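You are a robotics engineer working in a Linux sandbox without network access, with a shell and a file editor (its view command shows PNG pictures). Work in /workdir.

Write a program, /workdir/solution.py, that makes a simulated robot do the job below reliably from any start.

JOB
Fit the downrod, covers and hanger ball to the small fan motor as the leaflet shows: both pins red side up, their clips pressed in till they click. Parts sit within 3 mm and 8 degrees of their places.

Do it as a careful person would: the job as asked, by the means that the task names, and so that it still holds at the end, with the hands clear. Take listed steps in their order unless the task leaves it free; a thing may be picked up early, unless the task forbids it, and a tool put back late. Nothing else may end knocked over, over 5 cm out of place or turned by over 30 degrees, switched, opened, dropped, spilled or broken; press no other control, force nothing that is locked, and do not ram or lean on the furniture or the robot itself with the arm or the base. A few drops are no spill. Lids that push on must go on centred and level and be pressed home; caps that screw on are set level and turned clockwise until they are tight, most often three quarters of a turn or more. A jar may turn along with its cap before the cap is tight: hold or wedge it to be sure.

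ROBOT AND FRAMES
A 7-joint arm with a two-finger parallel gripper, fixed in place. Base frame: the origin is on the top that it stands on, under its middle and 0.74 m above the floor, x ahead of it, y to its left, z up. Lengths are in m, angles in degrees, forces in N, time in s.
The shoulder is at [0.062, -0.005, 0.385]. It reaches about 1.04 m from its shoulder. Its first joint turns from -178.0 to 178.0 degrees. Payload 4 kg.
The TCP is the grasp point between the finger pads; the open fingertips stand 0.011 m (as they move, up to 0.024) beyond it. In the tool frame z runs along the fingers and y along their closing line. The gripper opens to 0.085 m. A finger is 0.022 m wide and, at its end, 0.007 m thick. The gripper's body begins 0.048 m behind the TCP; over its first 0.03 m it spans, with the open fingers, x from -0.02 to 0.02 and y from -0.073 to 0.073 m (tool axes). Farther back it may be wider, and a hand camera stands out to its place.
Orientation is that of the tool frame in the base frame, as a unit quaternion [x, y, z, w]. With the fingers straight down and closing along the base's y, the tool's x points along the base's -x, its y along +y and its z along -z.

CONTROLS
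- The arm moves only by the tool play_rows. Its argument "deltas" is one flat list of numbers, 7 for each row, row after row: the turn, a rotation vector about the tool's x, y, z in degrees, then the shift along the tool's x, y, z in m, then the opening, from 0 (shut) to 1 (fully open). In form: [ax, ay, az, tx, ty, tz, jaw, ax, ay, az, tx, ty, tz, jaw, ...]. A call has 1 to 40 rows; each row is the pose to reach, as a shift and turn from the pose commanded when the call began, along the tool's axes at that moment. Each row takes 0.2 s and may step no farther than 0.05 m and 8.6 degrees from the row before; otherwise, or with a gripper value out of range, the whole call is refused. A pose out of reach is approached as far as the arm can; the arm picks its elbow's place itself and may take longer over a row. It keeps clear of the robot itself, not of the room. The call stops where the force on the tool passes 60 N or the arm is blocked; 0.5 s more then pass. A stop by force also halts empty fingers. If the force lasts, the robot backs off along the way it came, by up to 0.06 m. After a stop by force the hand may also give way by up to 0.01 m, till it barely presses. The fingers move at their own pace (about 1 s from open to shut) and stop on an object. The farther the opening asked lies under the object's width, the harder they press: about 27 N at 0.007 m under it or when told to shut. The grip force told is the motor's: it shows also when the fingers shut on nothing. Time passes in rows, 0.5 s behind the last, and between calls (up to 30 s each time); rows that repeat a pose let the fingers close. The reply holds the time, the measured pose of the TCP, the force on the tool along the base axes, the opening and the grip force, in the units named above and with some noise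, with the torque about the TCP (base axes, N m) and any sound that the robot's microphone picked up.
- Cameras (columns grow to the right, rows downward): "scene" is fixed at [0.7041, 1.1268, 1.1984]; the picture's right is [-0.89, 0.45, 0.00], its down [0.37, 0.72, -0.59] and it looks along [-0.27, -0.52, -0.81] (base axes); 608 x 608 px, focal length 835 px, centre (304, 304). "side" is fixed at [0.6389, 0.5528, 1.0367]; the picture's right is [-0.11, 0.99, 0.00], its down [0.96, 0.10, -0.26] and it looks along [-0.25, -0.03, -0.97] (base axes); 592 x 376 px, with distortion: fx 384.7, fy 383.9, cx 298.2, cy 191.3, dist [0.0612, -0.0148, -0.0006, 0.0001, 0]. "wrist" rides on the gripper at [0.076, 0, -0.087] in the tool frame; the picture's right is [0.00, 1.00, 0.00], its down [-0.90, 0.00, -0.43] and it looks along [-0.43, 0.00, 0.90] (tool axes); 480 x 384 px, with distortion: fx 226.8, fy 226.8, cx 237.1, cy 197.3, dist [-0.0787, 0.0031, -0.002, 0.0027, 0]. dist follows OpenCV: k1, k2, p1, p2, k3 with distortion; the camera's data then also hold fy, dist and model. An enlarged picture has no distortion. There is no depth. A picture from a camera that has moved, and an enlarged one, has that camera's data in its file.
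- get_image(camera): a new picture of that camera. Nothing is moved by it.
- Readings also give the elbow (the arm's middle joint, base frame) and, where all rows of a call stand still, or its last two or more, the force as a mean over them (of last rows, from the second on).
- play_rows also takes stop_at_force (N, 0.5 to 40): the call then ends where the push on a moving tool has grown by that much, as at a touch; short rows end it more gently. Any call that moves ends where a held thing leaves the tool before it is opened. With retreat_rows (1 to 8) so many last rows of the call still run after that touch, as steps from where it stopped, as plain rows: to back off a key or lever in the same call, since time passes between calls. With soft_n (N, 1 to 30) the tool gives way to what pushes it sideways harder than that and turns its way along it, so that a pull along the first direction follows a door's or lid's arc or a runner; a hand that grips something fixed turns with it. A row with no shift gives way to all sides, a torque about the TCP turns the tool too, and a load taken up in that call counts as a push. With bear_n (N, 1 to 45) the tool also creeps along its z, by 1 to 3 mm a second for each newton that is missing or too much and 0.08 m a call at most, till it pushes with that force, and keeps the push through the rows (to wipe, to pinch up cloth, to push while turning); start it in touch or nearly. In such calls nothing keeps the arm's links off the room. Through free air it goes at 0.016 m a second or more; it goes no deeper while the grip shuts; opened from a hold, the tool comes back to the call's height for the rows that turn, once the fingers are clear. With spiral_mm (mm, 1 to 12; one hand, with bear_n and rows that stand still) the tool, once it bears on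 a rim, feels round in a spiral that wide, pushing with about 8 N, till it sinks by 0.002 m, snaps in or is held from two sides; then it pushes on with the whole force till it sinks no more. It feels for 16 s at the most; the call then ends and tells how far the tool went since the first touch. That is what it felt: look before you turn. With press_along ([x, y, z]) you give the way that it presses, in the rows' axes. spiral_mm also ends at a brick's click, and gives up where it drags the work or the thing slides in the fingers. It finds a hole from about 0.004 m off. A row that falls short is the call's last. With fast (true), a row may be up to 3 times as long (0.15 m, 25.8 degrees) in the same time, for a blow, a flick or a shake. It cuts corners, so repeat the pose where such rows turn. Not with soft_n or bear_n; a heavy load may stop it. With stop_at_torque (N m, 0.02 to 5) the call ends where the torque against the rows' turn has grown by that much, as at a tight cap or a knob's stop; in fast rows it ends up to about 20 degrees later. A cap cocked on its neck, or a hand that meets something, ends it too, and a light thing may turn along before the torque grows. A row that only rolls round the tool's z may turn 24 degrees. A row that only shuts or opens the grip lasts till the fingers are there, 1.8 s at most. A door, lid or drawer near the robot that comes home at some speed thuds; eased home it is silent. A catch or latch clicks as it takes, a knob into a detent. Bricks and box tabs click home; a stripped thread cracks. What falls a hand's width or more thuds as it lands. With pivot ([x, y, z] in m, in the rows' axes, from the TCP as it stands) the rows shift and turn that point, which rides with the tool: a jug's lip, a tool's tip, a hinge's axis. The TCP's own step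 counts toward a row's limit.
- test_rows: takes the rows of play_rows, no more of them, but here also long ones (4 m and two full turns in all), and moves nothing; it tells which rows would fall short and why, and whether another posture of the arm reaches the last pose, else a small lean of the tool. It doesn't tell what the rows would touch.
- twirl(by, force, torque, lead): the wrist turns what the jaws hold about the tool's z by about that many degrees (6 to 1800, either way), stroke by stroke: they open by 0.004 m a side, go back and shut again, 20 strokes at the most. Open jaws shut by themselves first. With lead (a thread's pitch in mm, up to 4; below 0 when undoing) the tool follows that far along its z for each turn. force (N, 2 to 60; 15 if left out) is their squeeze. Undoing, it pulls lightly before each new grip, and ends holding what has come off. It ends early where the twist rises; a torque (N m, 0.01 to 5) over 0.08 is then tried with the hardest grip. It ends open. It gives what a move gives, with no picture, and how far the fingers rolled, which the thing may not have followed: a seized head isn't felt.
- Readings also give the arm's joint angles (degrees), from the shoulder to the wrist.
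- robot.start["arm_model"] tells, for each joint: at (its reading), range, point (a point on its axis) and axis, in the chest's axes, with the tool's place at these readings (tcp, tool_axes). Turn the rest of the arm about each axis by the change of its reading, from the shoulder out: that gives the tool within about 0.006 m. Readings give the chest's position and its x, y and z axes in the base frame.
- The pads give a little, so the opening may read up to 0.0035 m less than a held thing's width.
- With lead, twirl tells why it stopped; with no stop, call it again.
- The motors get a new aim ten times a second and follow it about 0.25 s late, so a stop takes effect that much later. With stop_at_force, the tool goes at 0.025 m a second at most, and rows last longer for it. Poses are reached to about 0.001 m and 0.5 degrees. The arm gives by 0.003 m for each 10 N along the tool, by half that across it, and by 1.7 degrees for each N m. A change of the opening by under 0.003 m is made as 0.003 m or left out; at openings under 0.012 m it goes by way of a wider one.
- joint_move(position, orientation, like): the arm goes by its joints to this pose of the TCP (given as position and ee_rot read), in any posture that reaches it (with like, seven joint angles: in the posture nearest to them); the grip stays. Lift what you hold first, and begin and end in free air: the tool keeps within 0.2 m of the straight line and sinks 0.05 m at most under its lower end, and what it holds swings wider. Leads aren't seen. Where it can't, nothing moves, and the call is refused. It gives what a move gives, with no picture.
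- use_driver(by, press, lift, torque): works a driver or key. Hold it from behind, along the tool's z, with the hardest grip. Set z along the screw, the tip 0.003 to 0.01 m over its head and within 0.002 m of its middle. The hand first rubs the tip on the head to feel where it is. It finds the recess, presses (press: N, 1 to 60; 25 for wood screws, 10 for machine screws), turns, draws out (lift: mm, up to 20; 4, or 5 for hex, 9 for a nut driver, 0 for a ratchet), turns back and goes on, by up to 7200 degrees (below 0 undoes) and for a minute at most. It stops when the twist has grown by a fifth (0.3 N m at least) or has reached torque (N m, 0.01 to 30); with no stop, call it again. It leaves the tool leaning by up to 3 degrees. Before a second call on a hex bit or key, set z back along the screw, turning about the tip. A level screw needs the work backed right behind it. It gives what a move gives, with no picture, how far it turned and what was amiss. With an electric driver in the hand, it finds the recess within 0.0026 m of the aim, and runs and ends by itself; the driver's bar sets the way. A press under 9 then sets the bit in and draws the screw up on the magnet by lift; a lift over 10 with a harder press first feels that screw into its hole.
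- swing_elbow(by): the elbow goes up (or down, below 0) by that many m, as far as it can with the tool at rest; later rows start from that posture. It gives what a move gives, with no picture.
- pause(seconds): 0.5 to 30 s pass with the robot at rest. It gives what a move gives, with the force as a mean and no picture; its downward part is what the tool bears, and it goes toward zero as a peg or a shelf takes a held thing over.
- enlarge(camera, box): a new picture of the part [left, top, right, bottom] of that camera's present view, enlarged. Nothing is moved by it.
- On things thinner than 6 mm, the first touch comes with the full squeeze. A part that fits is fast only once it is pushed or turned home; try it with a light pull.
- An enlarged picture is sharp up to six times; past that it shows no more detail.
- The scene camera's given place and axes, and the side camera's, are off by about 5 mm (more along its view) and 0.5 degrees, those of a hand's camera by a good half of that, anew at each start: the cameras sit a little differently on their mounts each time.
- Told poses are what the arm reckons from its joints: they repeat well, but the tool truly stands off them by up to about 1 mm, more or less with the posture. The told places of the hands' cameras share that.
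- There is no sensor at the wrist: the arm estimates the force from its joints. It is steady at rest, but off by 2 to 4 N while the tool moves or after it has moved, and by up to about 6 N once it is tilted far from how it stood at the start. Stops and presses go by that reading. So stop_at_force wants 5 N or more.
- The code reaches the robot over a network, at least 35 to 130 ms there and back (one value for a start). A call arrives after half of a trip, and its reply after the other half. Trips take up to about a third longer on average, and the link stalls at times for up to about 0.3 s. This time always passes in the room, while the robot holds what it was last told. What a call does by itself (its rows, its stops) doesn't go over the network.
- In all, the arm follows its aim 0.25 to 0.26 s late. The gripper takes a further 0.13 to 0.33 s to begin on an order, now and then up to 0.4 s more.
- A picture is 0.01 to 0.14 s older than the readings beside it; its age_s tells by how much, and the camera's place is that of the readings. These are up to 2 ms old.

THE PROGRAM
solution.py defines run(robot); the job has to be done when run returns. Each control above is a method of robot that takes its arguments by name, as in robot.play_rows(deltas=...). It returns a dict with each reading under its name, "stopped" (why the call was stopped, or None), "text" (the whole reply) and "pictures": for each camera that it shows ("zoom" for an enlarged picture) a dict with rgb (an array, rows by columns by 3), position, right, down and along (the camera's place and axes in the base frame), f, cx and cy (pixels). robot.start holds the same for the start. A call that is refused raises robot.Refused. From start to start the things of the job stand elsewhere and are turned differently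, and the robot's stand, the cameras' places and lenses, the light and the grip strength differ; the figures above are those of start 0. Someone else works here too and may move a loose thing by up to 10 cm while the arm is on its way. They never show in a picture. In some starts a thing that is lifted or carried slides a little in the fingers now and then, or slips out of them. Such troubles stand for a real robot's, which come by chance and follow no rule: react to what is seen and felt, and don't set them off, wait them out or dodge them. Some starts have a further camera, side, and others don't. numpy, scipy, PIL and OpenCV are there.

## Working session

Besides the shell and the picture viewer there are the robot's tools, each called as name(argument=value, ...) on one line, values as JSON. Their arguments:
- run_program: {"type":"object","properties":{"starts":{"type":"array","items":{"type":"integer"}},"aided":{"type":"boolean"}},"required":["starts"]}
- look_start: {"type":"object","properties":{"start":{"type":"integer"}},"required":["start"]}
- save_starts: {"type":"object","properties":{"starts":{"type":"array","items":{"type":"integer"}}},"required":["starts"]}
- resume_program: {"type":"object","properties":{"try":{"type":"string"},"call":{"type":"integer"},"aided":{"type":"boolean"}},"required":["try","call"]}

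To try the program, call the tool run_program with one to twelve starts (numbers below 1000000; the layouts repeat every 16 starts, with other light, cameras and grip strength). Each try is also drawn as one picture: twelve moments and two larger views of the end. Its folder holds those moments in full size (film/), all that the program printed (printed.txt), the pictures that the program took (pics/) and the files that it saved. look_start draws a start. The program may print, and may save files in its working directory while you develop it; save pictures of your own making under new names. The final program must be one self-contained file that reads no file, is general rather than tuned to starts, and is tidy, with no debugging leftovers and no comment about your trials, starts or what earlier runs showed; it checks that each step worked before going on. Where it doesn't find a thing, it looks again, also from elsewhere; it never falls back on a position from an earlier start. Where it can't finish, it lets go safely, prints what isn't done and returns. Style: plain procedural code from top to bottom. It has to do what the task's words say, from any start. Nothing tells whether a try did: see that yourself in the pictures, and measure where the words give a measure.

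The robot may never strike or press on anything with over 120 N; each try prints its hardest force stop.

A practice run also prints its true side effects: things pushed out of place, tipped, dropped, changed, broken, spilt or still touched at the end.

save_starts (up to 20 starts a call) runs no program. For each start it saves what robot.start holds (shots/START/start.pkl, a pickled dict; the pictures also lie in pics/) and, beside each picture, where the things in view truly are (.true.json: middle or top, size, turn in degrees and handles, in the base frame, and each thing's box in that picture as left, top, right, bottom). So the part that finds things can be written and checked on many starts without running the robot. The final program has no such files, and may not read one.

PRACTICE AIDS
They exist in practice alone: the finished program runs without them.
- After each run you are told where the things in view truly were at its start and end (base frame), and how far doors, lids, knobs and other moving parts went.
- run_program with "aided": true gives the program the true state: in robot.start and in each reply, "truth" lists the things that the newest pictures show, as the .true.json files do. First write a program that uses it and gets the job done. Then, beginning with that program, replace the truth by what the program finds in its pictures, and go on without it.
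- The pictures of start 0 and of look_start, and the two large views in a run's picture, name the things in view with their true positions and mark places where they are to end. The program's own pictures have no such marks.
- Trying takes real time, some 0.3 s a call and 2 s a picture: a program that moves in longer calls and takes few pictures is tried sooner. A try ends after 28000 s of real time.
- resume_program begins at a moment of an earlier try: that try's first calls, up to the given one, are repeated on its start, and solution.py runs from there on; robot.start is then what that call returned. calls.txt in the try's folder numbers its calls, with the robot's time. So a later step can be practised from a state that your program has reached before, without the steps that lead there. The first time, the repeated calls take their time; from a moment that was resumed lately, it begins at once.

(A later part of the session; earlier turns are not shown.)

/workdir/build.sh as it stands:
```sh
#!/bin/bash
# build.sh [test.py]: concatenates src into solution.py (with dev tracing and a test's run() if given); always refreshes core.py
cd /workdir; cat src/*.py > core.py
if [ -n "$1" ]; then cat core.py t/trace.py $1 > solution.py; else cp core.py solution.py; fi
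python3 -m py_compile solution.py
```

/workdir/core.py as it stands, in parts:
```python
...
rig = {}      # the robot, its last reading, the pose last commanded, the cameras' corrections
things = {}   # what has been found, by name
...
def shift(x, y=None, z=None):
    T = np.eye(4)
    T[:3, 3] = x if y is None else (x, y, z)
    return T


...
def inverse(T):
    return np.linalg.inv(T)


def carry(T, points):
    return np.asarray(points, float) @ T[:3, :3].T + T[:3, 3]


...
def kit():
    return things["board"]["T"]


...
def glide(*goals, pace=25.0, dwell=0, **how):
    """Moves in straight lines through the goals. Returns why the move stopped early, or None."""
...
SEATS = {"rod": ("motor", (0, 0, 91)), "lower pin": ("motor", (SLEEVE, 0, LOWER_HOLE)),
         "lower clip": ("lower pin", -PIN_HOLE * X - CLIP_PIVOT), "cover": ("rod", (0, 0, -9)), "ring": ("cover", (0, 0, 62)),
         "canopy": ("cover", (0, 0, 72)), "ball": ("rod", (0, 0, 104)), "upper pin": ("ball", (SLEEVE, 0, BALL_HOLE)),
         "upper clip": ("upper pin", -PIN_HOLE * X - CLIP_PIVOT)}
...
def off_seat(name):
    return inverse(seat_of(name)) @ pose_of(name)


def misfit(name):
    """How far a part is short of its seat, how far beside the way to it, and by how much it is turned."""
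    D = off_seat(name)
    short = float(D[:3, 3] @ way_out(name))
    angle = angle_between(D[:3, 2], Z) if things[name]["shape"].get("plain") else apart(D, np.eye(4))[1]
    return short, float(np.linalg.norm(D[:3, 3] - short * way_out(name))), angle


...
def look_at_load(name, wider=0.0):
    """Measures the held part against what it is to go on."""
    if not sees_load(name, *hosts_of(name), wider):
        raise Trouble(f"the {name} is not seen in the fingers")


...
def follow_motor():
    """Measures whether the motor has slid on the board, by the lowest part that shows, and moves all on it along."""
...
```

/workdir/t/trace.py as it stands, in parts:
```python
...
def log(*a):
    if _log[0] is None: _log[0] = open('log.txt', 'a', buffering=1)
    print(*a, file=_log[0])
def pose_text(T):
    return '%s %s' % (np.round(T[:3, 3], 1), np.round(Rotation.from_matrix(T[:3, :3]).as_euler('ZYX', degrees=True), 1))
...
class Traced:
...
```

```bash
cd /workdir; cat t/trace.py 2>/dev/null | head -120; python3 -m t.lowroll2 033 026 2>&1 | cut -c1-250 | tail -40
```

```text
# ======== development tracing
import pickle, time, traceback
np.set_printoptions(precision=1, suppress=True, linewidth=200)
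_log = [None]; _n = [0]; _t0 = time.time()
def log(*a):
    if _log[0] is None: _log[0] = open('log.txt', 'a', buffering=1)
    print(*a, file=_log[0])
def pose_text(T):
    return '%s %s' % (np.round(T[:3, 3], 1), np.round(Rotation.from_matrix(T[:3, :3]).as_euler('ZYX', degrees=True), 1))
def in_kit(T):
    return inverse(kit()) @ T if 'motor' in things else T
class Traced:
    def __init__(s, robot): s.r = robot; s.start = robot.start; s.Refused = robot.Refused; s.n = 0
    def __getattr__(s, name):
        def call(**k):
            extra = {a: b for a, b in k.items() if a not in ('deltas', 'position', 'orientation', 'like')}
            try: r = getattr(s.r, name)(**k)
            except s.Refused as e:
                log('  REFUSED', name, e, np.round(k.get('like', 0))); raise
            s.n += 1
            if 'position' in r:
                T = shift(1000 * np.array(r['position'])); T[:3, :3] = Rotation.from_quat(r['ee_rot']).as_matrix()
                known = ('stopped', 'text', 't', 'position', 'ee_rot', 'force', 'wrist_torque', 'width', 'grasp_force', 'joint angles', 'elbow', "joints allow a turn about the tool's z of", 'chest position', 'chest axes', 'truth', 'pictures')
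                log(' #%d' % s.n, name[:5], extra or '', 't', r['t'], pose_text(in_kit(T)), 'F', in_kit(np.eye(4))[:3, :3] @ r['force'], 'w', round(r['width'] * 1000, 1), ('STOP ' + r['stopped'][11:50]) if r['stopped'] else '', {a: b for a, b in r.items() if a not in known and a != 'mean force' and not a.startswith('stopped')} or '', np.round(r['joint angles']).astype(int) if name == 'joint_move' else '')
            else: log(' #%d' % s.n, name, k.get('camera', r['text'][:200]))
            if 'truth' in r: rig['truth'] = r['truth']
            return r
        return call
_make_view = make_view
def make_view(picture, camera):
    v = _make_view(picture, camera); _n[0] += 1; v['id'] = _n[0]
    with open('view%03d.pkl' % _n[0], 'wb') as f:
        pickle.dump(dict(picture={k: (cv2.imencode('.png', np.asarray(x).astype(np.uint8))[1] if k == 'rgb' else x) for k, x in picture.items()}, camera=camera, joints=rig['joints'], arm=rig['arm'], tool=rig['tool'], width=rig['width'], mount=rig['mount'], drift=rig['drift'], call=getattr(rig['robot'], 'n', 0),
                         lens={k: l['T'] for k, l in rig['lens'].items()}, things={k: (t['T'], t['held']) for k, t in things.items()}, truth=rig.get('truth')), f)
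    log('   view', _n[0], camera)
    return v

def checkpoint(label):
    n = rig['robot'].n
    state = dict(rig={k: v for k, v in rig.items() if k != 'robot' and not isinstance(k, tuple)}, things={k: {a: b for a, b in t.items() if a != 'shape'} for k, t in things.items()}, n=n, view=_n[0])
    pickle.dump(state, open('state%03d.pkl' % n, 'wb')); log('==== checkpoint', label, 'call', n)
def restore(robot, run, n):
    state = pickle.load(open('/workdir/runs/%s/state%03d.pkl' % (run, n), 'rb'))
    rig.clear(); things.clear(); rig.update(state['rig'], robot=Traced(robot)); rig['robot'].n = state['n']; _n[0] = state['view']
    for k, t in state['things'].items(): things[k] = dict(t, shape=SHAPES[k.split()[-1]])
    log('restored', run, n, 'off by', np.array(robot.start['position']) * 1000 - rig['tool'][:3, 3] if 'position' in robot.start else '')

def _wrap(name, after):
    f = globals()[name]
    def g(*a, **k):
        t = time.process_time(); before = {n: th['T'] for n, th in things.items()}
        r = f(*a, **k)
        try: after(r, before, time.process_time() - t, *a, **k)
        except Exception as e: log('trace hook failed', name, repr(e))
        return r
    globals()[name] = g
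_last = {}
_wrap('fit', lambda r, b, t, *a, **k: _last.update(found=r.round(2).tolist()))
def _obs(r, before, t, views, free, fixed=()):
    log('OBSERVE', 'ok' if r > SEEN else 'BAD', free, list(fixed), '%.2f' % r, _last['found'][:2], 'drift', pose_text(rig['drift']))
    for n in free:
        m = ''
        if n in SEATS and SEATS[n][0] in things and misfit(n)[1] < 40: m = 'misfit %s' % np.round(misfit(n), 1)
        log('     ', n, 'change', pose_text(inverse(before[n]) @ things[n]['T']), 'now', pose_text(in_kit(pose_of(n))), m)
_wrap('observe', _obs)
def _lik(r, before, t, views, name, guesses, resting=False):
    log('LIKELIEST', name, 'of', len(guesses), 'q %.2f colour %.2f' % r[:2], pose_text(inverse(things[name]['T']) @ r[2]['T'] if r[2]['held'] else in_kit(r[2]['T'])), 'cpu %.0f' % t)
_wrap('likeliest', _lik)
_wrap('recognise', lambda r, b, t, name, T, fallen=None: log('RECOGNISE', name, r, fallen, pose_text(in_kit(T)), 'cpu %.0f' % t))
_wrap('finds_it_slid', lambda r, b, t, name, g: log('SLID?', name, r))
_wrap('stations_of', lambda r, b, t, name: log('STATIONS', name, np.round(r[:2]).tolist()) if 'clip' in name else None)
_wrap('shows_clip', lambda r, b, t, name, s: log('shows', s[0], r))
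def _plan(r, before, t, name, goals, *a, **k):
    log('PLAN', name, 'cpu %.0f' % t, None if r is None else (pose_text(r[0]['T']), 'w %.0f cost %.0f' % (r[0]['width'], r[0]['cost']), 'place ' + pose_text(in_kit(r[2])) if r[2] is not None else 'direct short %.0f roll %.0f' % (r[1]['short'], r[1]['roll'])))
_wrap('plan_taking', _plan)
_wrap('calibrate', lambda *a: log('CALIBRATE', _last['found'], pose_text(rig['lens']['wrist']['T'])))
_wrap('calibrate_scene_camera', lambda *a: log('SCENE', _last['found'], pose_text(rig['lens']['scene']['T'])))
_wrap('survey', lambda *a: checkpoint('survey'))
def _done(r, b, t, name):
    log('DONE', name, np.round(misfit(name), 1), pose_text(in_kit(pose_of(name)))); rig['done'] = rig.get('done', []) + [name]; checkpoint(name)
_wrap('fit_part', _done)
def _announce(name):
    f = globals()[name]
    def g(*a, **k):
        log('>>', name, *[x for x in a if isinstance(x, (str, float, int))]); return f(*a, **k)
    globals()[name] = g
for _f in ('pick', 'lift', 'lay_down', 'bring_in', 'slide_home', 'click_home', 'let_go', 'recover', 'put_aside', 'inspect_pin', 'find_hole', 'press_down', 'roll_upright', 'stand_tall', 'search', 'press_from_above', 'square_up', 'right_pin', 'inspect_clip', 'show_pin'): _announce(_f)
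def _trouble(self, *a): log('TROUBLE', *a); Exception.__init__(self, *a)
Trouble.__init__ = _trouble
_wrap('travel_low', lambda r, b, t, g: log('LOW', r, 'cpu %.0f' % t))
033 236 cover off [0.7 0.7] []0 [press_down upper clip ]2 [press_down upper clip ]5 [press_down upper clip ]9 [press_down upper clip ]11
033 237 cover off [ 0.7 -0.7] []0 [slide_home upper pin]2 [slide_home upper pin]4 [slide_home upper pin]2 [slide_home upper pin]0 [slide_home upper pin]2
033 238 cover off [ 0. -1.] []0
033 239 cover off [ 1. -1.] []0
033 240 cover off [0. 0.] []0 [slide_home upper pin]3 [let_go upper pin]1 [press_down upper clip ]4 [inspect_clip upper cli]2
033 241 cover off [-0.  1.] []0
033 242 cover off [-1. -1.] []2 [slide_home ball]4 [slide_home upper pin]2 [slide_home upper pin]0 [let_go upper pin]3 [press_down upper clip ]1
033 243 cover off [-0.  -1.4] []1 [slide_home cover]8 [slide_home upper pin]11 [press_down upper clip ]17 [inspect_clip upper cli]19
033 244 cover off [1.4 0. ] []0 [slide_home upper pin]2 [slide_home upper pin]0
033 245 cover off [1.4 0. ] []1 [slide_home ring]3 [slide_home upper pin]1 [let_go upper pin]3 [press_down upper clip ]1
033 246 cover off [ 0.7 -0.7] []0 [slide_home upper pin]2 [slide_home upper pin]0
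033 247 cover off [ 1. -0.] []0 [slide_home upper pin]2 [let_go upper pin]0
026 188 cover off [0. 0.] []7 [let_go upper pin]5 [press_down upper clip ]7
026 189 cover off [0.7 0.7] []0 [slide_home upper pin]6 [slide_home upper pin]8 [slide_home upper pin]14 [let_go upper pin]16 [let_go upper clip]18
026 190 cover off [0. 0.] []0
026 191 cover off [-0. -1.] []0 [slide_home upper pin]2 [slide_home upper pin]0 [slide_home upper pin]2 [slide_home upper pin]5 [let_go upper pin]7 [let_go upper clip]2
026 192 cover off [1. 1.] []1 [slide_home ball]7 [slide_home upper pin]9 [slide_home upper pin]7 [slide_home upper pin]9 [let_go upper pin]6
026 193 cover off [ 1. -1.] []0
026 194 cover off [-1.  0.] []0 [slide_home upper pin]2 [let_go upper pin]0
026 195 cover off [0.7 0.7] []1 [press_down upper clip ]3
026 196 cover off [ 1.4 -0. ] []1 [slide_home upper pin]3 [slide_home upper pin]7 [let_go upper pin]9
026 197 cover off [ 0.7 -0.7] []1
026 198 cover off [ 0.  -1.4] []4 [slide_home canopy]6 [slide_home upper pin]3 [slide_home upper pin]6 [slide_home upper pin]0 [let_go upper clip]3
```

```bash
cd /workdir; cat > t/expin.py <<'EOF'
import random
for _n_ in ("lower clip", "cover", "ring", "canopy", "upper clip"): SEATS.pop(_n_)
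def true_ball():
    out = {}
    for t in rig['robot'].get_image(camera='wrist').get('truth', []):
        if 'ball' in t['name']: out = carry(inverse(kit()), 1000 * np.array(t['centre'])), t.get('tilt')
    return out
_slide_home = slide_home
def slide_home(name):
    if name == 'upper pin' and not rig.get('exp') and misfit(name)[0] > 43:
        rig['exp'] = True
        rel = inverse(things['motor']['T']) @ rig['aim']
        trials = [(dz, mode) for dz in (-0.8, -0.4, 0, 0.4, 0.8, 1.2) for mode in ('slow', 'brisk', 'fast')] * 2
        random.shuffle(trials)
        log('EXP start', np.round(off_seat(name)[:3, 3], 2), pose_text(off_seat(name)))
        b0 = true_ball()
        for dz, mode in trials:
            M = things['motor']['T']; A = shift(0, 0, dz) @ M @ rel; way = -M[:3, 0]
            glide(shift(-2 * way) @ A, A, pace=1.5)
            e0 = (inverse(M)[:3, :3] @ (rig['reading'] - A)[:3, 3])
            B = shift(19 * way) @ A
            how = dict(slow=dict(pace=1.5, stop_at_force=7), brisk=dict(pace=5, stop_at_force=7), fast=dict(pace=25))[mode]
            stopped = glide(B, **how)
            e1 = (inverse(M)[:3, :3] @ (rig['reading'] - B)[:3, 3]); F = inverse(M)[:3, :3] @ rig['force']
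            b1 = true_ball()
            glide(A, pace=3)
            b2 = true_ball()
            log('EXP', dz, mode, 'stopped' if stopped else '-', 'moved %.1f' % (b0[0][0] - b1[0][0]), 'after %.1f' % (b0[0][0] - b2[0][0]), 'e0 %.2f %.2f e1 %.2f %.2f' % (*e0[1:], *e1[1:]), 'F', F, 'tilt', b1[1], b2[1])
            if np.abs(b0[0] - b2[0]).max() > 0.9 or b0[0][0] - b1[0][0] > 1.9:
                follow_motor(); look_at_load(name)
                log('EXP realign', np.round(off_seat(name)[:3, 3] - [0, 0, dz], 2), pose_text(off_seat(name)))
            b0 = b2
        glide(things['motor']['T'] @ rel, pace=2); look_at_load(name)
    return _slide_home(name)
_run = run
def run(robot):
    try: _run(Traced(robot))
    except Exception:
        log(traceback.format_exc()); print(traceback.format_exc()[-400:])
    log('END real', int(time.time() - _t0))
EOF
./build.sh t/expin.py; (timeout 280 python3 -m t.mock 3 2>&1 | tail -12)
```

```text
layout 3
    lower pin relay [  94.4  -146.72   16.51] [-25.   -6.6  -0. ] makeshift w 11 [  5.5  -12.93  25.36] [-90.  25. 180.]
    edge lower pin [  63. -199.] [ 114. -125.]
    low True [ 133. -137.   77.] [  91. -160.   87.] turn 0 cpu 0
    edge lower pin [  80. -140.] [  80. -140.]
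    edge cover [ 280. -158.] [ 296. -100.]
    edge ring [-105. -194.] [-110. -134.]
    ball stations 5
   least {'lower pin': (0.4, 'push', 'slide_home'), 'lower clip': (-0.6, 'set_jaws', 'sj'), 'ring': (0.6, 'push', 'slide_home'), 'upper pin': (0.4, 'push', 'slide_home')}
   bad [] cpu 91
```

run_program(starts=[248,249,250,251], aided=true)

```text
start 248: the program ran to its end; ended at 955 s after 763 calls; force stops 0; side effects: none; picture: runs/035_start248/film.png
truly, at the start (base frame, m): short downrod middle [0.588, 0.352, 0.085], turned 70.0 degrees; cross pin middle [0.858, 0.34, 0.013], turned -85.0 degrees; coupling cover middle [0.714, 0.211, 0.053], turned 40.0 degrees; trim ring middle [0.344, -0.121, 0.014], turned 112.0 degrees; white canopy middle [0.329, 0.07, 0.035], turned -12.0 degrees; hanger ball middle [0.666, 0.416, 0.035], turned 15.0 degrees; cross pin middle [0.814, 0.232, 0.016], turned -45.0 degrees; spring clip middle [0.445, -0.041, 0.034], turned 45.0 degrees; spring clip middle [0.487, 0.001, 0.034], turned 45.0 degrees; downrod leaflet middle [0.306, 0.363, 0.133], turned 39.0 degrees; small fan motor middle [0.51, 0.183, 0.066], turned 45.0 degrees
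truly, at the end (base frame, m): short downrod middle [0.511, 0.182, 0.167], turned 45.0 degrees; cross pin middle [0.51, 0.182, 0.227], turned 44.0 degrees; coupling cover middle [0.713, 0.21, 0.053], turned 39.0 degrees; trim ring middle [0.344, -0.121, 0.014], turned 112.0 degrees; white canopy middle [0.329, 0.07, 0.035], turned -12.0 degrees; hanger ball middle [0.51, 0.182, 0.22], turned 44.0 degrees; cross pin middle [0.515, 0.186, 0.107], turned 45.0 degrees; spring clip middle [0.445, -0.041, 0.034], turned 45.0 degrees; spring clip middle [0.487, 0.001, 0.034], turned 45.0 degrees; small fan motor middle [0.51, 0.182, 0.066], turned 45.0 degrees; green kit board middle [0.532, 0.161, 0.017], turned 45.0 degrees; downrod leaflet middle [0.306, 0.363, 0.133], turned 39.0 degrees
Trying again: the lower pin slipped out of the fingers.
Trying again: the upper pin slipped out of the fingers.

start 249: the program ran to its end; ended at 601 s after 567 calls; force stops 0; side effects: none; picture: runs/035_start249/film.png
truly, at the start (base frame, m): short downrod middle [0.588, 0.352, 0.085], turned 70.0 degrees; cross pin middle [0.622, 0.039, 0.014], turned -137.0 degrees; coupling cover middle [0.825, 0.349, 0.053], turned 66.0 degrees; trim ring middle [0.499, -0.078, 0.014], turned 12.0 degrees; white canopy middle [0.339, 0.073, 0.035], turned -35.0 degrees; hanger ball middle [0.666, 0.416, 0.035], turned 15.0 degrees; cross pin middle [0.556, -0.021, 0.012], turned -31.0 degrees; spring clip middle [0.445, -0.041, 0.034], turned 45.0 degrees; spring clip middle [0.487, 0.001, 0.034], turned 45.0 degrees; small fan motor middle [0.51, 0.183, 0.066], turned 45.0 degrees; downrod leaflet middle [0.32, 0.391, 0.133], turned 34.0 degrees; green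 kit board middle [0.532, 0.161, 0.017], turned 45.0 degrees
truly, at the end (base frame, m): short downrod middle [0.51, 0.182, 0.167], turned 45.0 degrees; cross pin middle [0.51, 0.182, 0.227], turned 45.0 degrees; coupling cover middle [0.825, 0.349, 0.053], turned 66.0 degrees; trim ring middle [0.499, -0.078, 0.014], turned 12.0 degrees; white canopy middle [0.339, 0.073, 0.035], turned -35.0 degrees; hanger ball middle [0.51, 0.182, 0.22], turned 44.0 degrees; cross pin middle [0.514, 0.186, 0.107], turned 45.0 degrees; spring clip middle [0.445, -0.041, 0.034], turned 45.0 degrees; spring clip middle [0.487, 0.001, 0.034], turned 45.0 degrees; small fan motor middle [0.51, 0.182, 0.066], turned 45.0 degrees; green kit board middle [0.532, 0.161, 0.017], turned 45.0 degrees; downrod leaflet middle [0.32, 0.391, 0.133], turned 34.0 degrees

start 250: the program ran to its end; ended at 524 s after 342 calls; force stops 0; side effects: none; picture: runs/035_start250/film.png
truly, at the start (base frame, m): short downrod middle [0.624, 0.388, 0.085], turned 70.0 degrees; cross pin middle [0.771, 0.169, 0.011], turned -86.0 degrees; coupling cover middle [0.867, 0.318, 0.053], turned -4.0 degrees; trim ring middle [0.561, -0.02, 0.014], turned 142.0 degrees; white canopy middle [0.355, 0.076, 0.035], turned 45.0 degrees; hanger ball middle [0.701, 0.451, 0.035], turned 15.0 degrees; cross pin middle [0.599, 0.072, 0.014], turned -160.0 degrees
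truly, at the end (base frame, m): short downrod middle [0.545, 0.218, 0.167], turned 45.0 degrees; cross pin middle [0.846, 0.389, 0.014], turned -149.0 degrees; coupling cover middle [0.867, 0.318, 0.053], turned -4.0 degrees; trim ring middle [0.561, -0.02, 0.014], turned 142.0 degrees; white canopy middle [0.355, 0.076, 0.035], turned 45.0 degrees; hanger ball middle [0.545, 0.218, 0.22], turned 46.0 degrees; cross pin middle [0.546, 0.218, 0.107], turned 44.0 degrees; small fan motor middle [0.546, 0.218, 0.066], turned 45.0 degrees; green kit board middle [0.567, 0.197, 0.017], turned 45.0 degrees
Trying again: the lower pin slipped out of the fingers.
Stopped: there is no way to take the upper pin. Not fitted: upper pin.

start 251: the program ran to its end; ended at 719 s after 655 calls; force stops 0; side effects: none; picture: runs/035_start251/film.png
truly, at the start (base frame, m): short downrod middle [0.217, 0.615, 0.085], turned 115.0 degrees; cross pin middle [0.45, 0.42, 0.014], turned 179.0 degrees; coupling cover middle [0.383, 0.773, 0.053], turned -88.0 degrees; trim ring middle [0.468, 0.322, 0.014], turned -14.0 degrees; white canopy middle [0.275, 0.238, 0.035], turned -142.0 degrees; hanger ball middle [0.227, 0.715, 0.035], turned 60.0 degrees; cross pin middle [0.467, 0.536, 0.013], turned -23.0 degrees; spring clip middle [0.394, 0.236, 0.034], turned 90.0 degrees; spring clip middle [0.394, 0.296, 0.034], turned 90.0 degrees; downrod leaflet middle [-0.002, 0.464, 0.133], turned 83.0 degrees; small fan motor middle [0.282, 0.44, 0.066], turned 90.0 degrees; green kit board middle [0.312, 0.44, 0.017], turned 90.0 degrees
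truly, at the end (base frame, m): short downrod middle [0.282, 0.44, 0.167], turned 89.0 degrees; cross pin middle [0.282, 0.44, 0.227], turned 87.0 degrees; coupling cover middle [0.383, 0.773, 0.053], turned -88.0 degrees; trim ring middle [0.468, 0.322, 0.014], turned -14.0 degrees; white canopy middle [0.275, 0.238, 0.035], turned -142.0 degrees; hanger ball middle [0.282, 0.44, 0.22], turned 88.0 degrees; cross pin middle [0.282, 0.445, 0.107], turned 89.0 degrees; spring clip middle [0.394, 0.236, 0.034], turned 90.0 degrees; spring clip middle [0.394, 0.296, 0.034], turned 90.0 degrees; small fan motor middle [0.282, 0.44, 0.066], turned 90.0 degrees; green kit board middle [0.312, 0.44, 0.017], turned 90.0 degrees; downrod leaflet middle [-0.002, 0.464, 0.133], turned 83.0 degrees
```

```bash
cd /workdir; for r in 248 249 251; do echo "== $r"; grep "^EXP" runs/035_start$r/log.txt | grep -v realign | sort -k2,2g -k3,3 | cut -c1-120; done
```

```text
== 248
EXP start [45.4  0.5  0.7] [45.4  0.5  0.7] [ 0.1  0.1 -0.1]
EXP -0.8 brisk - moved -1.4 after -1.4 e0 -0.22 -0.70 e1 -0.22 -0.20 F [-0.3 -2.6  0.8] tilt 0 0
EXP -0.8 brisk - moved 5.0 after -0.7 e0 -0.14 -0.30 e1 0.33 1.30 F [ 4.1 -2.2  1.8] tilt 2 0
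EXP -0.8 fast - moved -1.4 after -1.4 e0 0.62 0.20 e1 0.32 -0.40 F [-1.  -1.6  0. ] tilt 0 0
EXP -0.8 fast - moved 0.0 after 0.7 e0 -0.04 -0.60 e1 0.41 0.40 F [-0.2 -2.5 -0.9] tilt 0 0
EXP -0.8 slow - moved -1.4 after -1.4 e0 -0.15 -0.40 e1 -0.22 -0.60 F [-1.2 -1.1  1.2] tilt 0 0
EXP -0.8 slow - moved 0.0 after 0.0 e0 0.14 0.30 e1 0.14 -0.00 F [ 0.5 -2.2  0.2] tilt 0 0
EXP -0.4 brisk - moved 0.0 after 0.0 e0 0.04 -0.30 e1 -0.32 0.10 F [ 1.1 -0.7 -0.3] tilt 0 0
EXP -0.4 brisk - moved 4.9 after 0.0 e0 -0.16 -0.30 e1 0.61 0.60 F [ 3.2 -1.7 -0.3] tilt 3 0
EXP -0.4 fast - moved -0.7 after -0.7 e0 0.35 -0.30 e1 0.44 -0.00 F [ 0.7 -2.   1.3] tilt 0 0
EXP -0.4 fast - moved 0.7 after 0.0 e0 -0.42 -0.00 e1 0.16 0.40 F [ 0.2 -1.1  0.2] tilt 0 0
EXP -0.4 slow - moved 0.7 after 0.7 e0 -0.20 -0.10 e1 -0.47 -0.10 F [ 0.3 -2.   1. ] tilt 0 0
EXP -0.4 slow - moved 0.7 after 1.4 e0 -0.46 0.30 e1 0.38 -0.20 F [ 1.2 -1.7  0.3] tilt 0 0
EXP 0 brisk - moved 0.0 after -0.7 e0 -0.15 -0.30 e1 0.14 -0.00 F [ 1.3 -1.1  0. ] tilt 0 0
EXP 0 brisk - moved 0.7 after 0.0 e0 -0.49 -0.60 e1 0.08 -0.40 F [ 0.5 -1.8  0.1] tilt 0 0
EXP 0 fast - moved 1.4 after 0.0 e0 -0.23 -0.50 e1 -0.23 -0.00 F [-0.3 -1.1 -0.3] tilt 1 0
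EXP 0 fast - moved 2.1 after 0.0 e0 -0.17 -0.30 e1 0.33 -0.30 F [-0.8 -1.4  0.8] tilt 1 0
EXP 0 slow - moved -0.7 after -0.7 e0 -0.10 -0.10 e1 -0.22 -0.60 F [ 0.9 -2.2  0.1] tilt 0 0
EXP 0 slow - moved 0.0 after 0.0 e0 0.13 -0.10 e1 0.20 -0.30 F [ 0.  -1.7 -0.1] tilt 0 0
EXP 0.4 brisk - moved 0.0 after 0.0 e0 -0.45 -0.40 e1 0.33 -0.10 F [ 0.5 -2.1  0.4] tilt 0 0
EXP 0.4 brisk - moved 5.0 after -0.7 e0 0.06 0.40 e1 -0.18 0.30 F [ 3.7 -1.1  0.9] tilt 3 0
EXP 0.4 fast - moved 0.0 after 0.0 e0 -0.07 -0.10 e1 0.01 0.70 F [ 0.7 -1.5 -0.3] tilt 0 0
EXP 0.4 fast - moved 0.0 after 0.0 e0 -0.42 -0.00 e1 0.35 -0.20 F [ 1.  -1.5  0.3] tilt 0 0
EXP 0.4 slow - moved 0.7 after 0.7 e0 -0.07 0.40 e1 -0.30 -0.50 F [ 1.6 -3.6 -0.5] tilt 0 0
EXP 0.4 slow - moved 1.4 after 0.7 e0 -0.25 -0.20 e1 0.12 -0.80 F [ 1.6 -2.1 -1.2] tilt 0 0
EXP 0.8 brisk - moved 0.0 after 0.0 e0 0.15 -0.30 e1 -0.28 -0.10 F [-0.5 -1.  -0.4] tilt 0 0
EXP 0.8 brisk - moved 4.9 after 0.7 e0 0.25 -0.00 e1 0.04 -0.30 F [-0.7 -2.4 -1.5] tilt 2 0
EXP 0.8 fast - moved -0.7 after 0.0 e0 -0.26 -0.70 e1 0.24 -0.10 F [-0.5 -1.1 -1.4] tilt 0 0
EXP 0.8 fast - moved 1.4 after 1.4 e0 -0.45 -0.20 e1 -0.10 -1.10 F [ 0.2 -0.8 -1.5] tilt 1 0
EXP 0.8 slow - moved 0.7 after 0.0 e0 0.26 -0.30 e1 -0.22 -0.30 F [ 0.9 -0.8 -0.5] tilt 0 0
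EXP 0.8 slow - moved 4.9 after 0.7 e0 -0.29 0.20 e1 -0.09 -0.40 F [ 0.7 -0.8 -1.7] tilt 2 0
EXP 1.2 brisk - moved 0.0 after 0.0 e0 0.46 -0.60 e1 0.33 -0.10 F [-0.9 -2.1 -1. ] tilt 0 0
EXP 1.2 brisk - moved 4.9 after 0.7 e0 0.08 -0.30 e1 0.02 -0.50 F [ 0.6 -1.  -0.6] tilt 2 0
EXP 1.2 fast - moved 0.0 after 0.7 e0 0.05 -0.10 e1 0.55 -0.20 F [ 0.7 -0.9 -1.2] tilt 0 0
EXP 1.2 fast - moved 1.4 after 0.0 e0 -0.35 -0.10 e1 0.15 -0.30 F [ 1.3 -2.3 -0.6] tilt 1 0
EXP 1.2 slow - moved 0.0 after 0.0 e0 0.00 -0.20 e1 -0.14 -0.40 F [-0.6 -1.1  0.1] tilt 0 0
EXP 1.2 slow - moved 4.2 after 0.0 e0 0.41 -0.30 e1 -0.57 -0.30 F [ 1.4 -2.2 -0.8] tilt 2 0
== 249
EXP start [46.1  0.1 -0.4] [46.1  0.1 -0.4] [0.  0.3 0.2]
EXP -0.8 brisk - moved -0.7 after 0.0 e0 0.12 -0.21 e1 -0.18 -0.01 F [-0.   0.8 -0.4] tilt 0 0
EXP -0.8 brisk - moved 5.0 after -0.7 e0 0.29 0.39 e1 0.08 0.89 F [ 4.4  0.9 -0.6] tilt 3 0
EXP -0.8 fast - moved -0.7 after -0.7 e0 0.22 0.09 e1 0.69 0.09 F [ 0.1  0.6 -0. ] tilt 0 0
EXP -0.8 fast - moved -1.4 after -1.4 e0 0.12 -0.01 e1 0.38 0.09 F [ 1.   1.1 -0.4] tilt 0 0
EXP -0.8 slow - moved 5.7 after -0.7 e0 0.23 0.19 e1 0.52 0.59 F [ 5.6  0.9 -1.3] tilt 3 0
EXP -0.8 slow - moved 6.4 after 0.7 e0 -0.27 -0.21 e1 0.17 0.99 F [ 6.3  1.6 -0.5] tilt 3 0
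EXP -0.4 brisk - moved -0.7 after -0.7 e0 0.06 0.69 e1 0.10 -0.11 F [ 0.7  1.  -0. ] tilt 0 0
EXP -0.4 brisk - moved 0.0 after 0.7 e0 -0.06 -0.51 e1 -0.03 -0.01 F [ 1.2  2.  -0.3] tilt 0 0
EXP -0.4 fast - moved 0.7 after 0.0 e0 0.28 0.39 e1 0.32 -0.31 F [ 0.4  0.4 -0.3] tilt 1 0
EXP -0.4 fast - moved 4.9 after -0.7 e0 -0.10 -0.21 e1 0.53 0.89 F [ 4.9  1.1 -0.4] tilt 3 0
EXP -0.4 slow - moved 1.4 after 0.0 e0 0.36 0.29 e1 0.13 -0.01 F [ 1.   0.8 -0.2] tilt 1 0
EXP -0.4 slow - moved 5.7 after -0.7 e0 0.37 -0.51 e1 0.22 0.29 F [ 5.1  2.1 -0.7] tilt 3 0
EXP 0 brisk - moved 0.0 after 0.0 e0 0.48 -0.01 e1 -0.18 -0.01 F [-0.4  1.1 -0.1] tilt 0 0
EXP 0 brisk - moved 0.0 after 0.0 e0 0.50 0.59 e1 0.05 -0.01 F [ 0.  -0.3 -0.2] tilt 0 0
EXP 0 fast - moved -0.0 after 0.7 e0 0.34 -0.41 e1 0.37 -0.01 F [ 0.8  0.2 -0.4] tilt 0 0
EXP 0 fast - moved 0.0 after 1.4 e0 -0.38 -0.01 e1 0.15 -0.11 F [-0.2  0.8 -0.8] tilt 0 0
EXP 0 slow - moved 0.0 after 0.0 e0 -0.13 -0.21 e1 0.14 -0.11 F [ 0.6  0.6 -0.3] tilt 0 0
EXP 0 slow - moved 0.7 after 0.7 e0 0.05 -0.01 e1 -0.25 -0.11 F [-0.5  2.2 -0.3] tilt 0 0
EXP 0.4 brisk - moved 0.0 after 0.0 e0 -0.02 0.09 e1 -0.32 -0.11 F [ 1.2 -0.1 -1.9] tilt 0 0
EXP 0.4 brisk - moved 5.7 after 0.0 e0 -0.44 0.49 e1 0.04 0.79 F [ 1.3  1.4 -0.5] tilt 2 0
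EXP 0.4 fast - moved -0.0 after 0.7 e0 0.16 0.09 e1 0.90 -0.31 F [ 0.1  1.3 -1.8] tilt 1 0
EXP 0.4 fast - moved 2.8 after 0.0 e0 -0.23 0.29 e1 0.38 -0.11 F [ 0.1  2.1 -1.4] tilt 2 0
EXP 0.4 slow - moved 0.0 after 0.0 e0 0.29 0.59 e1 -0.16 -0.21 F [ 1.1  1.7 -0.6] tilt 0 0
EXP 0.4 slow - moved 4.2 after -0.7 e0 -0.30 -0.21 e1 -0.26 0.09 F [ 1.3  1.9 -0.6] tilt 2 0
EXP 0.8 brisk - moved 0.7 after 0.0 e0 0.22 0.19 e1 0.26 -0.01 F [ 1.   1.9 -0.6] tilt 1 0
EXP 0.8 brisk - moved 1.4 after 0.7 e0 -0.05 0.09 e1 0.69 -1.11 F [-0.5  0.9 -2.1] tilt 1 0
EXP 0.8 fast - moved 0.7 after 0.0 e0 0.05 0.19 e1 0.59 -0.61 F [-0.1  0.9 -1.9] tilt 1 0
EXP 0.8 fast - moved 0.7 after 0.0 e0 0.13 0.29 e1 0.03 0.09 F [-0.9  2.2 -0.9] tilt 0 0
EXP 0.8 slow - moved 0.0 after 0.0 e0 0.22 -0.11 e1 -0.02 0.19 F [ 1.9  1.4 -0.7] tilt 0 0
EXP 0.8 slow - moved 0.0 after 0.0 e0 0.34 -0.21 e1 0.02 -0.21 F [ 0.8  1.3 -0.9] tilt 0 0
EXP 1.2 brisk - moved 4.2 after 1.4 e0 0.19 -0.11 e1 -0.33 -0.21 F [ 2.   0.6 -2.5] tilt 1 0
EXP 1.2 brisk - moved 4.9 after 0.7 e0 0.19 0.39 e1 0.09 -0.41 F [ 0.5  0.8 -3.4] tilt 2 0
EXP 1.2 fast - moved 1.4 after -0.7 e0 0.62 -0.51 e1 0.10 -0.11 F [ 0.6  1.1 -1.5] tilt 1 0
EXP 1.2 fast - moved 4.9 after 0.0 e0 -0.72 0.09 e1 0.38 -0.41 F [ 1.1  0.2 -0.3] tilt 3 0
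EXP 1.2 slow - moved -0.7 after 0.0 e0 0.26 0.49 e1 0.31 -0.61 F [ 1.8  1.2 -0.7] tilt 0 0
EXP 1.2 slow - moved 0.7 after 0.0 e0 -0.20 -0.21 e1 -0.23 -0.81 F [ 1.1  1.3 -2.1] tilt 1 0
== 251
EXP start [46.  -0.3  0.7] [46.  -0.3  0.7] [ 0.  -0.2  0.1]
EXP -0.8 brisk - moved 0.0 after 0.0 e0 -0.43 -0.42 e1 -0.28 -0.51 F [ 0.8 -0.8 -1.1] tilt 0 0
EXP -0.8 brisk - moved 3.0 after -1.0 e0 0.41 -0.42 e1 -0.03 0.38 F [-0.5 -0.7 -0.6] tilt 1 0
EXP -0.8 fast - moved 0.0 after 0.0 e0 0.06 -0.62 e1 0.22 -0.21 F [-0.3 -2.2 -0.6] tilt 0 0
EXP -0.8 fast - moved 0.0 after 1.0 e0 0.02 0.18 e1 0.28 -0.11 F [-1.7 -1.2  0. ] tilt 0 0
EXP -0.8 slow - moved 6.0 after 0.0 e0 -0.62 -0.62 e1 0.48 0.78 F [ 5.7 -0.2 -0.1] tilt 3 0
EXP -0.8 slow - moved 7.0 after 1.0 e0 -0.65 -0.42 e1 0.18 0.58 F [ 4.1 -2.   2.8] tilt 3 0
EXP -0.4 brisk - moved 0.0 after 0.0 e0 -0.12 -0.12 e1 -0.17 -0.61 F [-0.5 -0.7 -0.4] tilt 0 0
EXP -0.4 brisk - moved 3.0 after -1.0 e0 -0.37 0.18 e1 -0.40 0.69 F [ 0.4 -2.  -0.1] tilt 2 0
EXP -0.4 fast - moved 0.0 after 0.0 e0 -0.18 0.38 e1 0.37 0.19 F [-0.2 -2.6 -1.2] tilt 0 0
EXP -0.4 fast - moved 2.0 after 1.0 e0 -0.48 -0.72 e1 0.38 -0.02 F [ 1.  -0.6 -0.6] tilt 0 0
EXP -0.4 slow - moved 1.0 after 0.0 e0 -0.18 -0.22 e1 -0.22 0.09 F [ 0.1 -0.6  0.3] tilt 1 0
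EXP -0.4 slow - moved 6.0 after 0.0 e0 -0.06 -0.42 e1 0.37 0.78 F [ 2.9 -2.   1.7] tilt 3 0
EXP 0 brisk - moved -0.0 after 0.0 e0 0.03 -0.42 e1 -0.11 -0.12 F [ 0.5 -1.6  1.5] tilt 0 0
EXP 0 brisk - moved 0.0 after 1.0 e0 -0.14 0.58 e1 0.33 -0.11 F [-0.4 -0.7  0. ] tilt 0 0
EXP 0 fast - moved 0.0 after -1.0 e0 0.14 -0.42 e1 0.49 -0.92 F [-1.2 -1.4  0. ] tilt 0 0
EXP 0 fast - moved 1.0 after 0.0 e0 0.02 0.08 e1 0.47 -0.21 F [-0.4 -2.4 -2.3] tilt 1 0
EXP 0 slow - moved -0.0 after -0.0 e0 0.27 -0.42 e1 0.06 -0.41 F [-1.6 -0.7 -0.1] tilt 0 0
EXP 0 slow - moved 1.0 after 0.0 e0 -0.17 0.28 e1 -0.92 -0.41 F [-1.3 -1.8  0.7] tilt 1 0
EXP 0.4 brisk - moved 0.0 after 0.0 e0 0.02 0.28 e1 0.39 -0.02 F [ 0.1 -1.  -0.1] tilt 0 0
EXP 0.4 brisk - moved 1.0 after 0.0 e0 0.05 0.48 e1 -0.07 -0.31 F [ 0.  -1.7 -0.3] tilt 0 0
EXP 0.4 fast - moved -2.0 after -2.0 e0 -0.27 -0.52 e1 0.38 -0.12 F [ 0.3 -2.9  0.1] tilt 0 0
EXP 0.4 fast - moved 0.0 after 0.0 e0 0.11 0.78 e1 0.78 0.18 F [-1.4 -1.7 -2.1] tilt 0 0
EXP 0.4 slow - moved 0.0 after -1.0 e0 -0.28 -0.12 e1 0.10 -0.22 F [-1.2  0.4  0.6] tilt 1 0
EXP 0.4 slow - moved 0.0 after 0.0 e0 0.21 -0.12 e1 0.09 -0.22 F [ 0.3 -1.8  0.5] tilt 0 0
EXP 0.8 brisk - moved 0.0 after 0.0 e0 -0.25 -0.42 e1 0.00 -0.81 F [-0.7 -2.2 -1. ] tilt 0 0
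EXP 0.8 brisk - moved 0.0 after 1.0 e0 0.35 -0.82 e1 -0.00 -0.62 F [ 0.6 -2.1 -1.3] tilt 1 0
EXP 0.8 fast - moved 1.0 after 2.0 e0 0.01 0.78 e1 0.48 -0.32 F [-0.1 -0.9 -1.8] tilt 0 0
EXP 0.8 fast - moved 3.0 after -0.0 e0 0.05 -0.22 e1 0.71 -1.11 F [-0.3 -0.5 -2.1] tilt 1 0
EXP 0.8 slow - moved -0.0 after -1.0 e0 -0.44 -0.62 e1 -0.26 -0.42 F [-1.7 -1.2 -1.6] tilt 1 0
EXP 0.8 slow - moved 1.0 after -0.0 e0 -0.38 0.08 e1 -0.52 -0.12 F [ 0.2 -1.5  0.7] tilt 1 0
EXP 1.2 brisk - moved 0.0 after -1.0 e0 -0.07 -0.62 e1 0.18 -0.62 F [ 0.6 -1.   0.5] tilt 0 0
EXP 1.2 brisk - moved 0.0 after 0.0 e0 -0.36 -0.32 e1 -0.20 -0.42 F [-0.3 -1.2 -1. ] tilt 0 0
EXP 1.2 fast - moved -1.0 after 0.0 e0 -0.37 -0.12 e1 0.30 -0.42 F [-0.6 -1.3  0.4] tilt 0 0
EXP 1.2 fast - moved -1.0 after 1.0 e0 -0.03 -0.12 e1 0.14 -0.72 F [-0.4 -2.6 -1.5] tilt 0 0
EXP 1.2 slow - moved 5.0 after 1.0 e0 0.49 -0.52 e1 0.26 -0.91 F [ 0.7 -1.3 -1.6] tilt 2 0
EXP 1.2 slow stopped moved 6.0 after 0.0 e0 -0.39 -0.42 e1 -0.15 0.09 F [ 1.7 -1.6  0.4] tilt 4 0
```

```bash
cd /workdir; grep -nE "PLAN|TROUBLE|RECOGNISE|DONE|>> |LIKELIEST" runs/035_start250/log.txt | cut -c1-200 | tail -50
```

```text
298:PLAN lower pin cpu 0 None
299:PLAN lower pin cpu 0 None
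300:PLAN lower pin cpu 0 None
301:PLAN lower pin cpu 1 ('[18.6  0.  18.6] [  0.  18. 180.]', 'w 12 cost -8', 'direct short 14 roll 0')
302:>> pick lower pin
323:>> lift lower pin
333:>> bring_in lower pin
344:>> show_pin lower pin
384:>> slide_home lower pin
445:>> let_go lower pin
453:LIKELIEST lower pin of 72 q 0.76 colour 1.00 [ 30.4   0.  106.7] [ 0.3 -0.2 -2.4] cpu 2
457:PLAN lower pin cpu 1 ('[20.9  0.  16.8] [  0.  25. 180.]', 'w 12 cost -6', 'direct short 0 roll 0')
458:>> pick lower pin
474:LIKELIEST lower pin of 72 q 0.80 colour 0.85 [ 31.2   0.  106.8] [ 0.  -0.   3.3] cpu 4
480:>> roll_upright lower pin
507:>> slide_home lower pin
538:>> let_go lower pin
549:DONE lower pin [0.2 0.6 0.8] [ 16.3  -0.6 106.5] [ 0.2  0.7 -0.3]
551:PLAN ball cpu 10 ('[ 2.3  1.3 53.5] [-150.  -12.  180.]', 'w 32 cost 12', 'direct short 0 roll 0')
552:>> pick ball
574:>> lift ball
584:>> bring_in ball
630:>> slide_home ball
640:>> let_go ball
651:DONE ball [0.3 1.4 0.3] [ -0.3   0.3 195. ] [0.9 0.1 0.2]
653:PLAN upper pin cpu 0 None
654:PLAN upper pin cpu 6 ('[22.  17.4  7.7] [ 142.3   20.3 -105. ]', 'w 16 cost 134', 'place [ -86.  -154.6   17.7] [-112.3   -8.3   88.7]')
655:>> pick upper pin
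675:PLAN upper pin cpu 0 None
676:PLAN upper pin cpu 4 ('[22.  19.3  7.7] [ 142.3   20.3 -105. ]', 'w 16 cost 140', 'place [ -86.2 -154.7   16.2] [-112.9   -6.2   84.5]')
677:>> pick upper pin
688:PLAN upper pin cpu 0 None
689:PLAN upper pin cpu 1 None
690:PLAN upper pin cpu 0 None
691:PLAN upper pin cpu 0 None
692:>> search
705:LIKELIEST upper pin of 112 q 0.76 colour 0.96 [318.1 -87.6  18.6] [167.6  -9.1  87.7] cpu 2
706:LIKELIEST upper pin of 5 q 0.78 colour 0.96 [318.1 -87.7  18.3] [167.5  -8.   87.4] cpu 1
707:RECOGNISE upper pin True True [343.3 -91.9  20. ] [-81.2  90.   23.4] cpu 4
708:PLAN upper pin cpu 0 None
709:PLAN upper pin cpu 7 ('[22.  17.4  7.7] [ 142.3   20.3 -105. ]', 'w 16 cost 134', 'place [ -86.1 -154.6   17.4] [-112.5   -8.    87.4]')
710:>> pick upper pin
720:PLAN upper pin cpu 0 None
721:PLAN upper pin cpu 5 ('[22.  19.3  7.7] [ 142.3   20.3 -105. ]', 'w 16 cost 140', 'place [ -86.2 -154.6   16.3] [-113.1   -6.3   85.3]')
722:>> pick upper pin
739:PLAN upper pin cpu 0 None
740:PLAN upper pin cpu 1 None
741:PLAN upper pin cpu 0 None
742:PLAN upper pin cpu 0 None
743:TROUBLE there is no way to take the upper pin
```

```bash
cd /workdir; cat t/catches.py | head -30; python3 -m t.catches upper_pin 033 032 031 026 2>&1 | cut -c1-220 | tail -50
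```

```text
# list the slide_home sequences of pins: t.catches WORD BATCH...
import sys,glob,re
word=sys.argv[1].replace('_',' ')
for b in sys.argv[2:]:
    for d in sorted(glob.glob(f'runs/{b}_start*')):
        try: L=open(d+'/log.txt').read().split('\n')
        except: continue
        on=False; out=[]
        for l in L:
            if l.startswith('>> slide_home '+word): on=True; out.append('|'); continue
            if on and (l.startswith('>>') or l.startswith('TROUBLE')): on=False; out.append('T' if l.startswith('TROUBLE') else '')
            if on:
                if 'OBSERVE' in l or 'misfit' in l:
                    m=re.search(word+r'\s+change.*misfit \[\s*([-\d.]+)',l) or (re.search(r'^\s*'+word+r'.*misfit \[\s*([-\d.]+)',l))
                    if m: out.append('%.0f'%float(m.group(1)))
                if 'STOP' in l: out.append('!')
        print(d[5:].replace('_start',' '),' '.join(out))
033 236 | 38 30 22 16 6 0 
033 237 | 37 37 36 36 36 ! 37 36 36 36 36 36 36 36 36 T | 46 42 ! 38 35 25 16 14 6 -2 
033 238 
033 239 | 41 41 34 35 35 27 18 13 14 13 6 2 
033 240 | 38 30 23 14 7 -0 
033 241 | 39 31 23 15 6 0 
033 242 | 38 30 21 13 5 0 
033 243 | 38 30 22 14 6 0 
033 244 | 48 44 34 19 14 11 3 1 
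033 245 | 38 30 23 15 7 0 
033 246 | 37 35 35 35 ! 35 35 36 36 35 35 35 24 16 15 9 1 
033 247 | 40 41 41 42 39 43 T | 41 ! 41 33 27 24 17 9 1 
032 228 | 38 35 26 17 12 6 -0  | 0 
032 229 | 37 29 22 15 5 -1  | -0  | -0  | -1 
032 230 | 38 29 22 14 5 0  | 0 
032 231 | 38 30 23 14 6 1 
032 232 
032 233 | 38 32 26 18 10 4 
032 234 | 42 40 39 41 34 29 32 T | 41 39 34 25 20 18 18 17 6 1 1 
032 235 | 38 31 22 15 6 0  | 0 
031 175 | 38 31 23 15 7 1 
031 212 | 36 29 22 14 7 -1 
031 218 | 39 31 23 16 8 0 
031 220 | 38 30 22 14 6 -0 
031 224 | 38 30 22 14 6 1 
031 225 | 38 30 22 14 6 -1 
031 226 | 38 34 27 19 15 7 0  | 0 
031 227 | 38 36 27 19 11 4 1 
026 188 | 39 30 23 15 7 -0 
026 189 | 39 36 28 21 18 7 -0 
026 190 | 38 35 26 18 10 2 -0 
026 191 | 45 37 36 ! 36 ! 36 26 20 19 ! 19 20 ! 20 20 ! 19 19 19 19 17 17 16 16 T | 10 -1  | 1 
026 192 | 39 31 23 15 7 1 
026 193 | 38 36 28 20 12 4 0 
026 194 | 41 36 28 20 11 3 3 -1 
026 195 | 38 31 24 16 7 -0 
026 196 | 39 29 21 12 5 -2 
026 197 | 41 36 31 27 15 16 5 -1 
026 198 | 42 35 34 35 29 17 16 16 13 7 3 -0 
026 199 
```

```bash
cd /workdir; python3 -m t.catches lower_pin 033 032 031 026 2>&1 | cut -c1-220 | tail -50; for r in 248 249 251; do echo "== $r"; grep "^EXP realign" runs/035_start$r/log.txt | cut -c1-100 | head -14; done
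```

```text
033 236 | 39 30 23 14 7 ! 0  | 0 
033 237 | 39 31 24 17 9 0 
033 238 | 37 30 21 13 6 0 
033 239 | 37 28 20 13 5 -0 
033 240 | 39 31 23 14  | 5 0 
033 241 | 38 30 23 15 6 -0 
033 242 | 38 30 22 14 6 -0 
033 243 | 38 30 22 14 6 -0 
033 244 | 38 28 21 14 4 -1 
033 245 | 38 29 21 13 5 -1 
033 246 | 38 30 21 14 5 -0 
033 247 | 39 31 22 14 6 -0 
032 228 | 39 31 24 16 10 2 ! -0 
032 229 | 38 30 22 15 7 -1 
032 230 | 38 31 23 14 7 -0 
032 231 | 38 30 22 14 6 -0 
032 232 | 38 29 22 13 6 -0 
032 233 | 37 28 21 13 4 -0 
032 234 | 38 30 22 14  | 5 -0 
032 235 | 38 30 22 14 7 -0 
031 175 | 38 29 20 11 4 0 
031 212 | 38 30 22 15 6 -0 
031 218 | 37 29 22 14  | 5 0 
031 220 | 38 30 22 14 6 -0  | 0 
031 224 | 38 30 22 14  | 7 -0 
031 225 | 38 29 21 13 4 0  | -1 
031 226 | 38 ! 35 31 22 15 7 0 
031 227 | 38 30 22 14 6 1 
026 188 | 38 30 22 14 6 -0 
026 189 | 38 30 24 17 8 1 
026 190 | 38 30 22 14 6 -0 
026 191 | 37 29 22 13 4 -1 
026 192 | 38 30 22 14  | 6 1 
026 193 | 38 30 22 14 6 -0 
026 194 | 38 29 21 13 5 5 -0 
026 195 | 38 30 22 16 12 2 -0 
026 196 | 38 30 22 15 6 -1 
026 197 | 38 30 23 14 6 -0 
026 198 | 38 30 22 15 6 -1 
026 199 | 38 30 23 14 6 -1  | -0 
== 248
EXP realign [45.9  0.4  0. ] [45.9  0.4 -0.4] [ 0.4  0.7 -0.2]
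EXP realign [46.2  0.1  0.2] [46.2  0.1  1.4] [ 0.3 -0.9  0.1]
EXP realign [45.4 -0.1 -0.2] [45.4 -0.1 -1. ] [0.3 1.4 0.7]
EXP realign [47.2  0.   0. ] [47.2  0.  -0.4] [0.3 1.3 0.7]
EXP realign [47.2  0.4  0.4] [47.2  0.4  1.2] [ 0.3 -0.3  0.5]
EXP realign [46.4 -0.6  0.1] [46.4 -0.6 -0.7] [0.2 0.1 0.7]
EXP realign [47.7  0.4 -0.4] [47.7  0.4  0.4] [ 0.1 -0.4  0.2]
EXP realign [46.2  0.6  0.2] [46.2  0.6  0.6] [ 0.  -0.4 -0.2]
EXP realign [47.8  0.4 -0. ] [47.8  0.4  1.2] [ 0.1 -0.2  0.2]
EXP realign [47.3 -0.1 -0.2] [47.3 -0.1 -0.3] [0.3 0.7 0.8]
EXP realign [46.1  0.7  0. ] [46.1  0.7 -0.8] [0.3 1.7 0.8]
EXP realign [48.4  0.  -0.3] [48.4  0.   0.5] [0.1 0.2 0.1]
EXP realign [45.8  0.5 -0.2] [45.8  0.5 -1. ] [0. 1. 0.]
== 249
EXP realign [46.3  0.1 -0.7] [46.3  0.1  0.1] [0.  0.4 0.4]
EXP realign [46.8 -0.1 -0.5] [46.8 -0.1  0.7] [-0.   0.1  0.4]
EXP realign [44.8  0.2  0.2] [44.8  0.2 -0.6] [-0.1  1.7  0.5]
EXP realign [45.3  0.4 -0.2] [45.3  0.4 -1. ] [-0.1  1.8  0.8]
EXP realign [47.1  0.4 -0.2] [47.1  0.4 -0.2] [-0.   1.6  0.8]
EXP realign [46.5  0.8  0.1] [46.5  0.8  0.5] [-0.   1.   0.6]
EXP realign [46.2  0.8 -0.2] [46.2  0.8 -1. ] [0.  1.2 0.7]
EXP realign [46.6  1.   0.2] [46.6  1.  -0.2] [0.1 1.1 0.7]
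EXP realign [47.8  1.  -0. ] [47.8  1.   1.2] [0.1 0.  0.8]
EXP realign [46.9  1.2 -0.5] [46.9  1.2 -0.1] [0.1 0.  0.7]
EXP realign [47.3  1.6  0. ] [47.3  1.5 -0.8] [0.2 1.4 0.7]
EXP realign [48.   1.9  0.3] [48.   1.9 -0.1] [0.3 1.6 0.8]
EXP realign [47.9  1.4  0.8] [47.9  1.4  1.2] [0.3 1.3 0.6]
EXP realign [48.3  1.2  0.3] [48.3  1.3  1.5] [0.3 1.  0.6]
== 251
EXP realign [45.6 -0.8  0.3] [45.6 -0.8 -0.1] [0.  0.7 0.5]
EXP realign [44.7 -0.2  0.1] [44.7 -0.2 -0.7] [0.1 1.  0. ]
EXP realign [47.3 -1.3  0.9] [47.3 -1.3  1.7] [-0.2  0.4  0.2]
EXP realign [45.  -1.  -0.3] [45.  -1.   0.1] [-0.3  0.2  0.2]
EXP realign [45.7 -1.3  1.1] [45.7 -1.3  0.7] [-0.3  1.   0.2]
EXP realign [45.9 -1.3  1.3] [45.9 -1.3  0.5] [-0.3  1.   0.2]
EXP realign [45.3 -1.3  1. ] [45.3 -1.3  1. ] [-0.4  1.   0.1]
EXP realign [45.4 -1.6  1.2] [45.4 -1.6  0.8] [-0.5  1.1  0. ]
EXP realign [45.8 -1.   0.9] [45.8 -1.   1.7] [-0.3  1.7  0.3]
EXP realign [45.8 -1.5 -0.3] [45.8 -1.5  0.8] [-0.3  1.   0. ]
EXP realign [44.  -1.6 -0.6] [44.1 -1.7  0.2] [-0.4  0.7 -0.2]
EXP realign [43.5 -1.6 -0.4] [43.5 -1.6 -0.4] [-0.4  1.1 -0.2]
EXP realign [45.3 -1.4 -0.7] [45.3 -1.4 -1.5] [-0.4  1.1 -0.2]
EXP realign [46.4 -1.5 -0.5] [46.4 -1.5  0.3] [-0.4  0.8 -0.1]
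```

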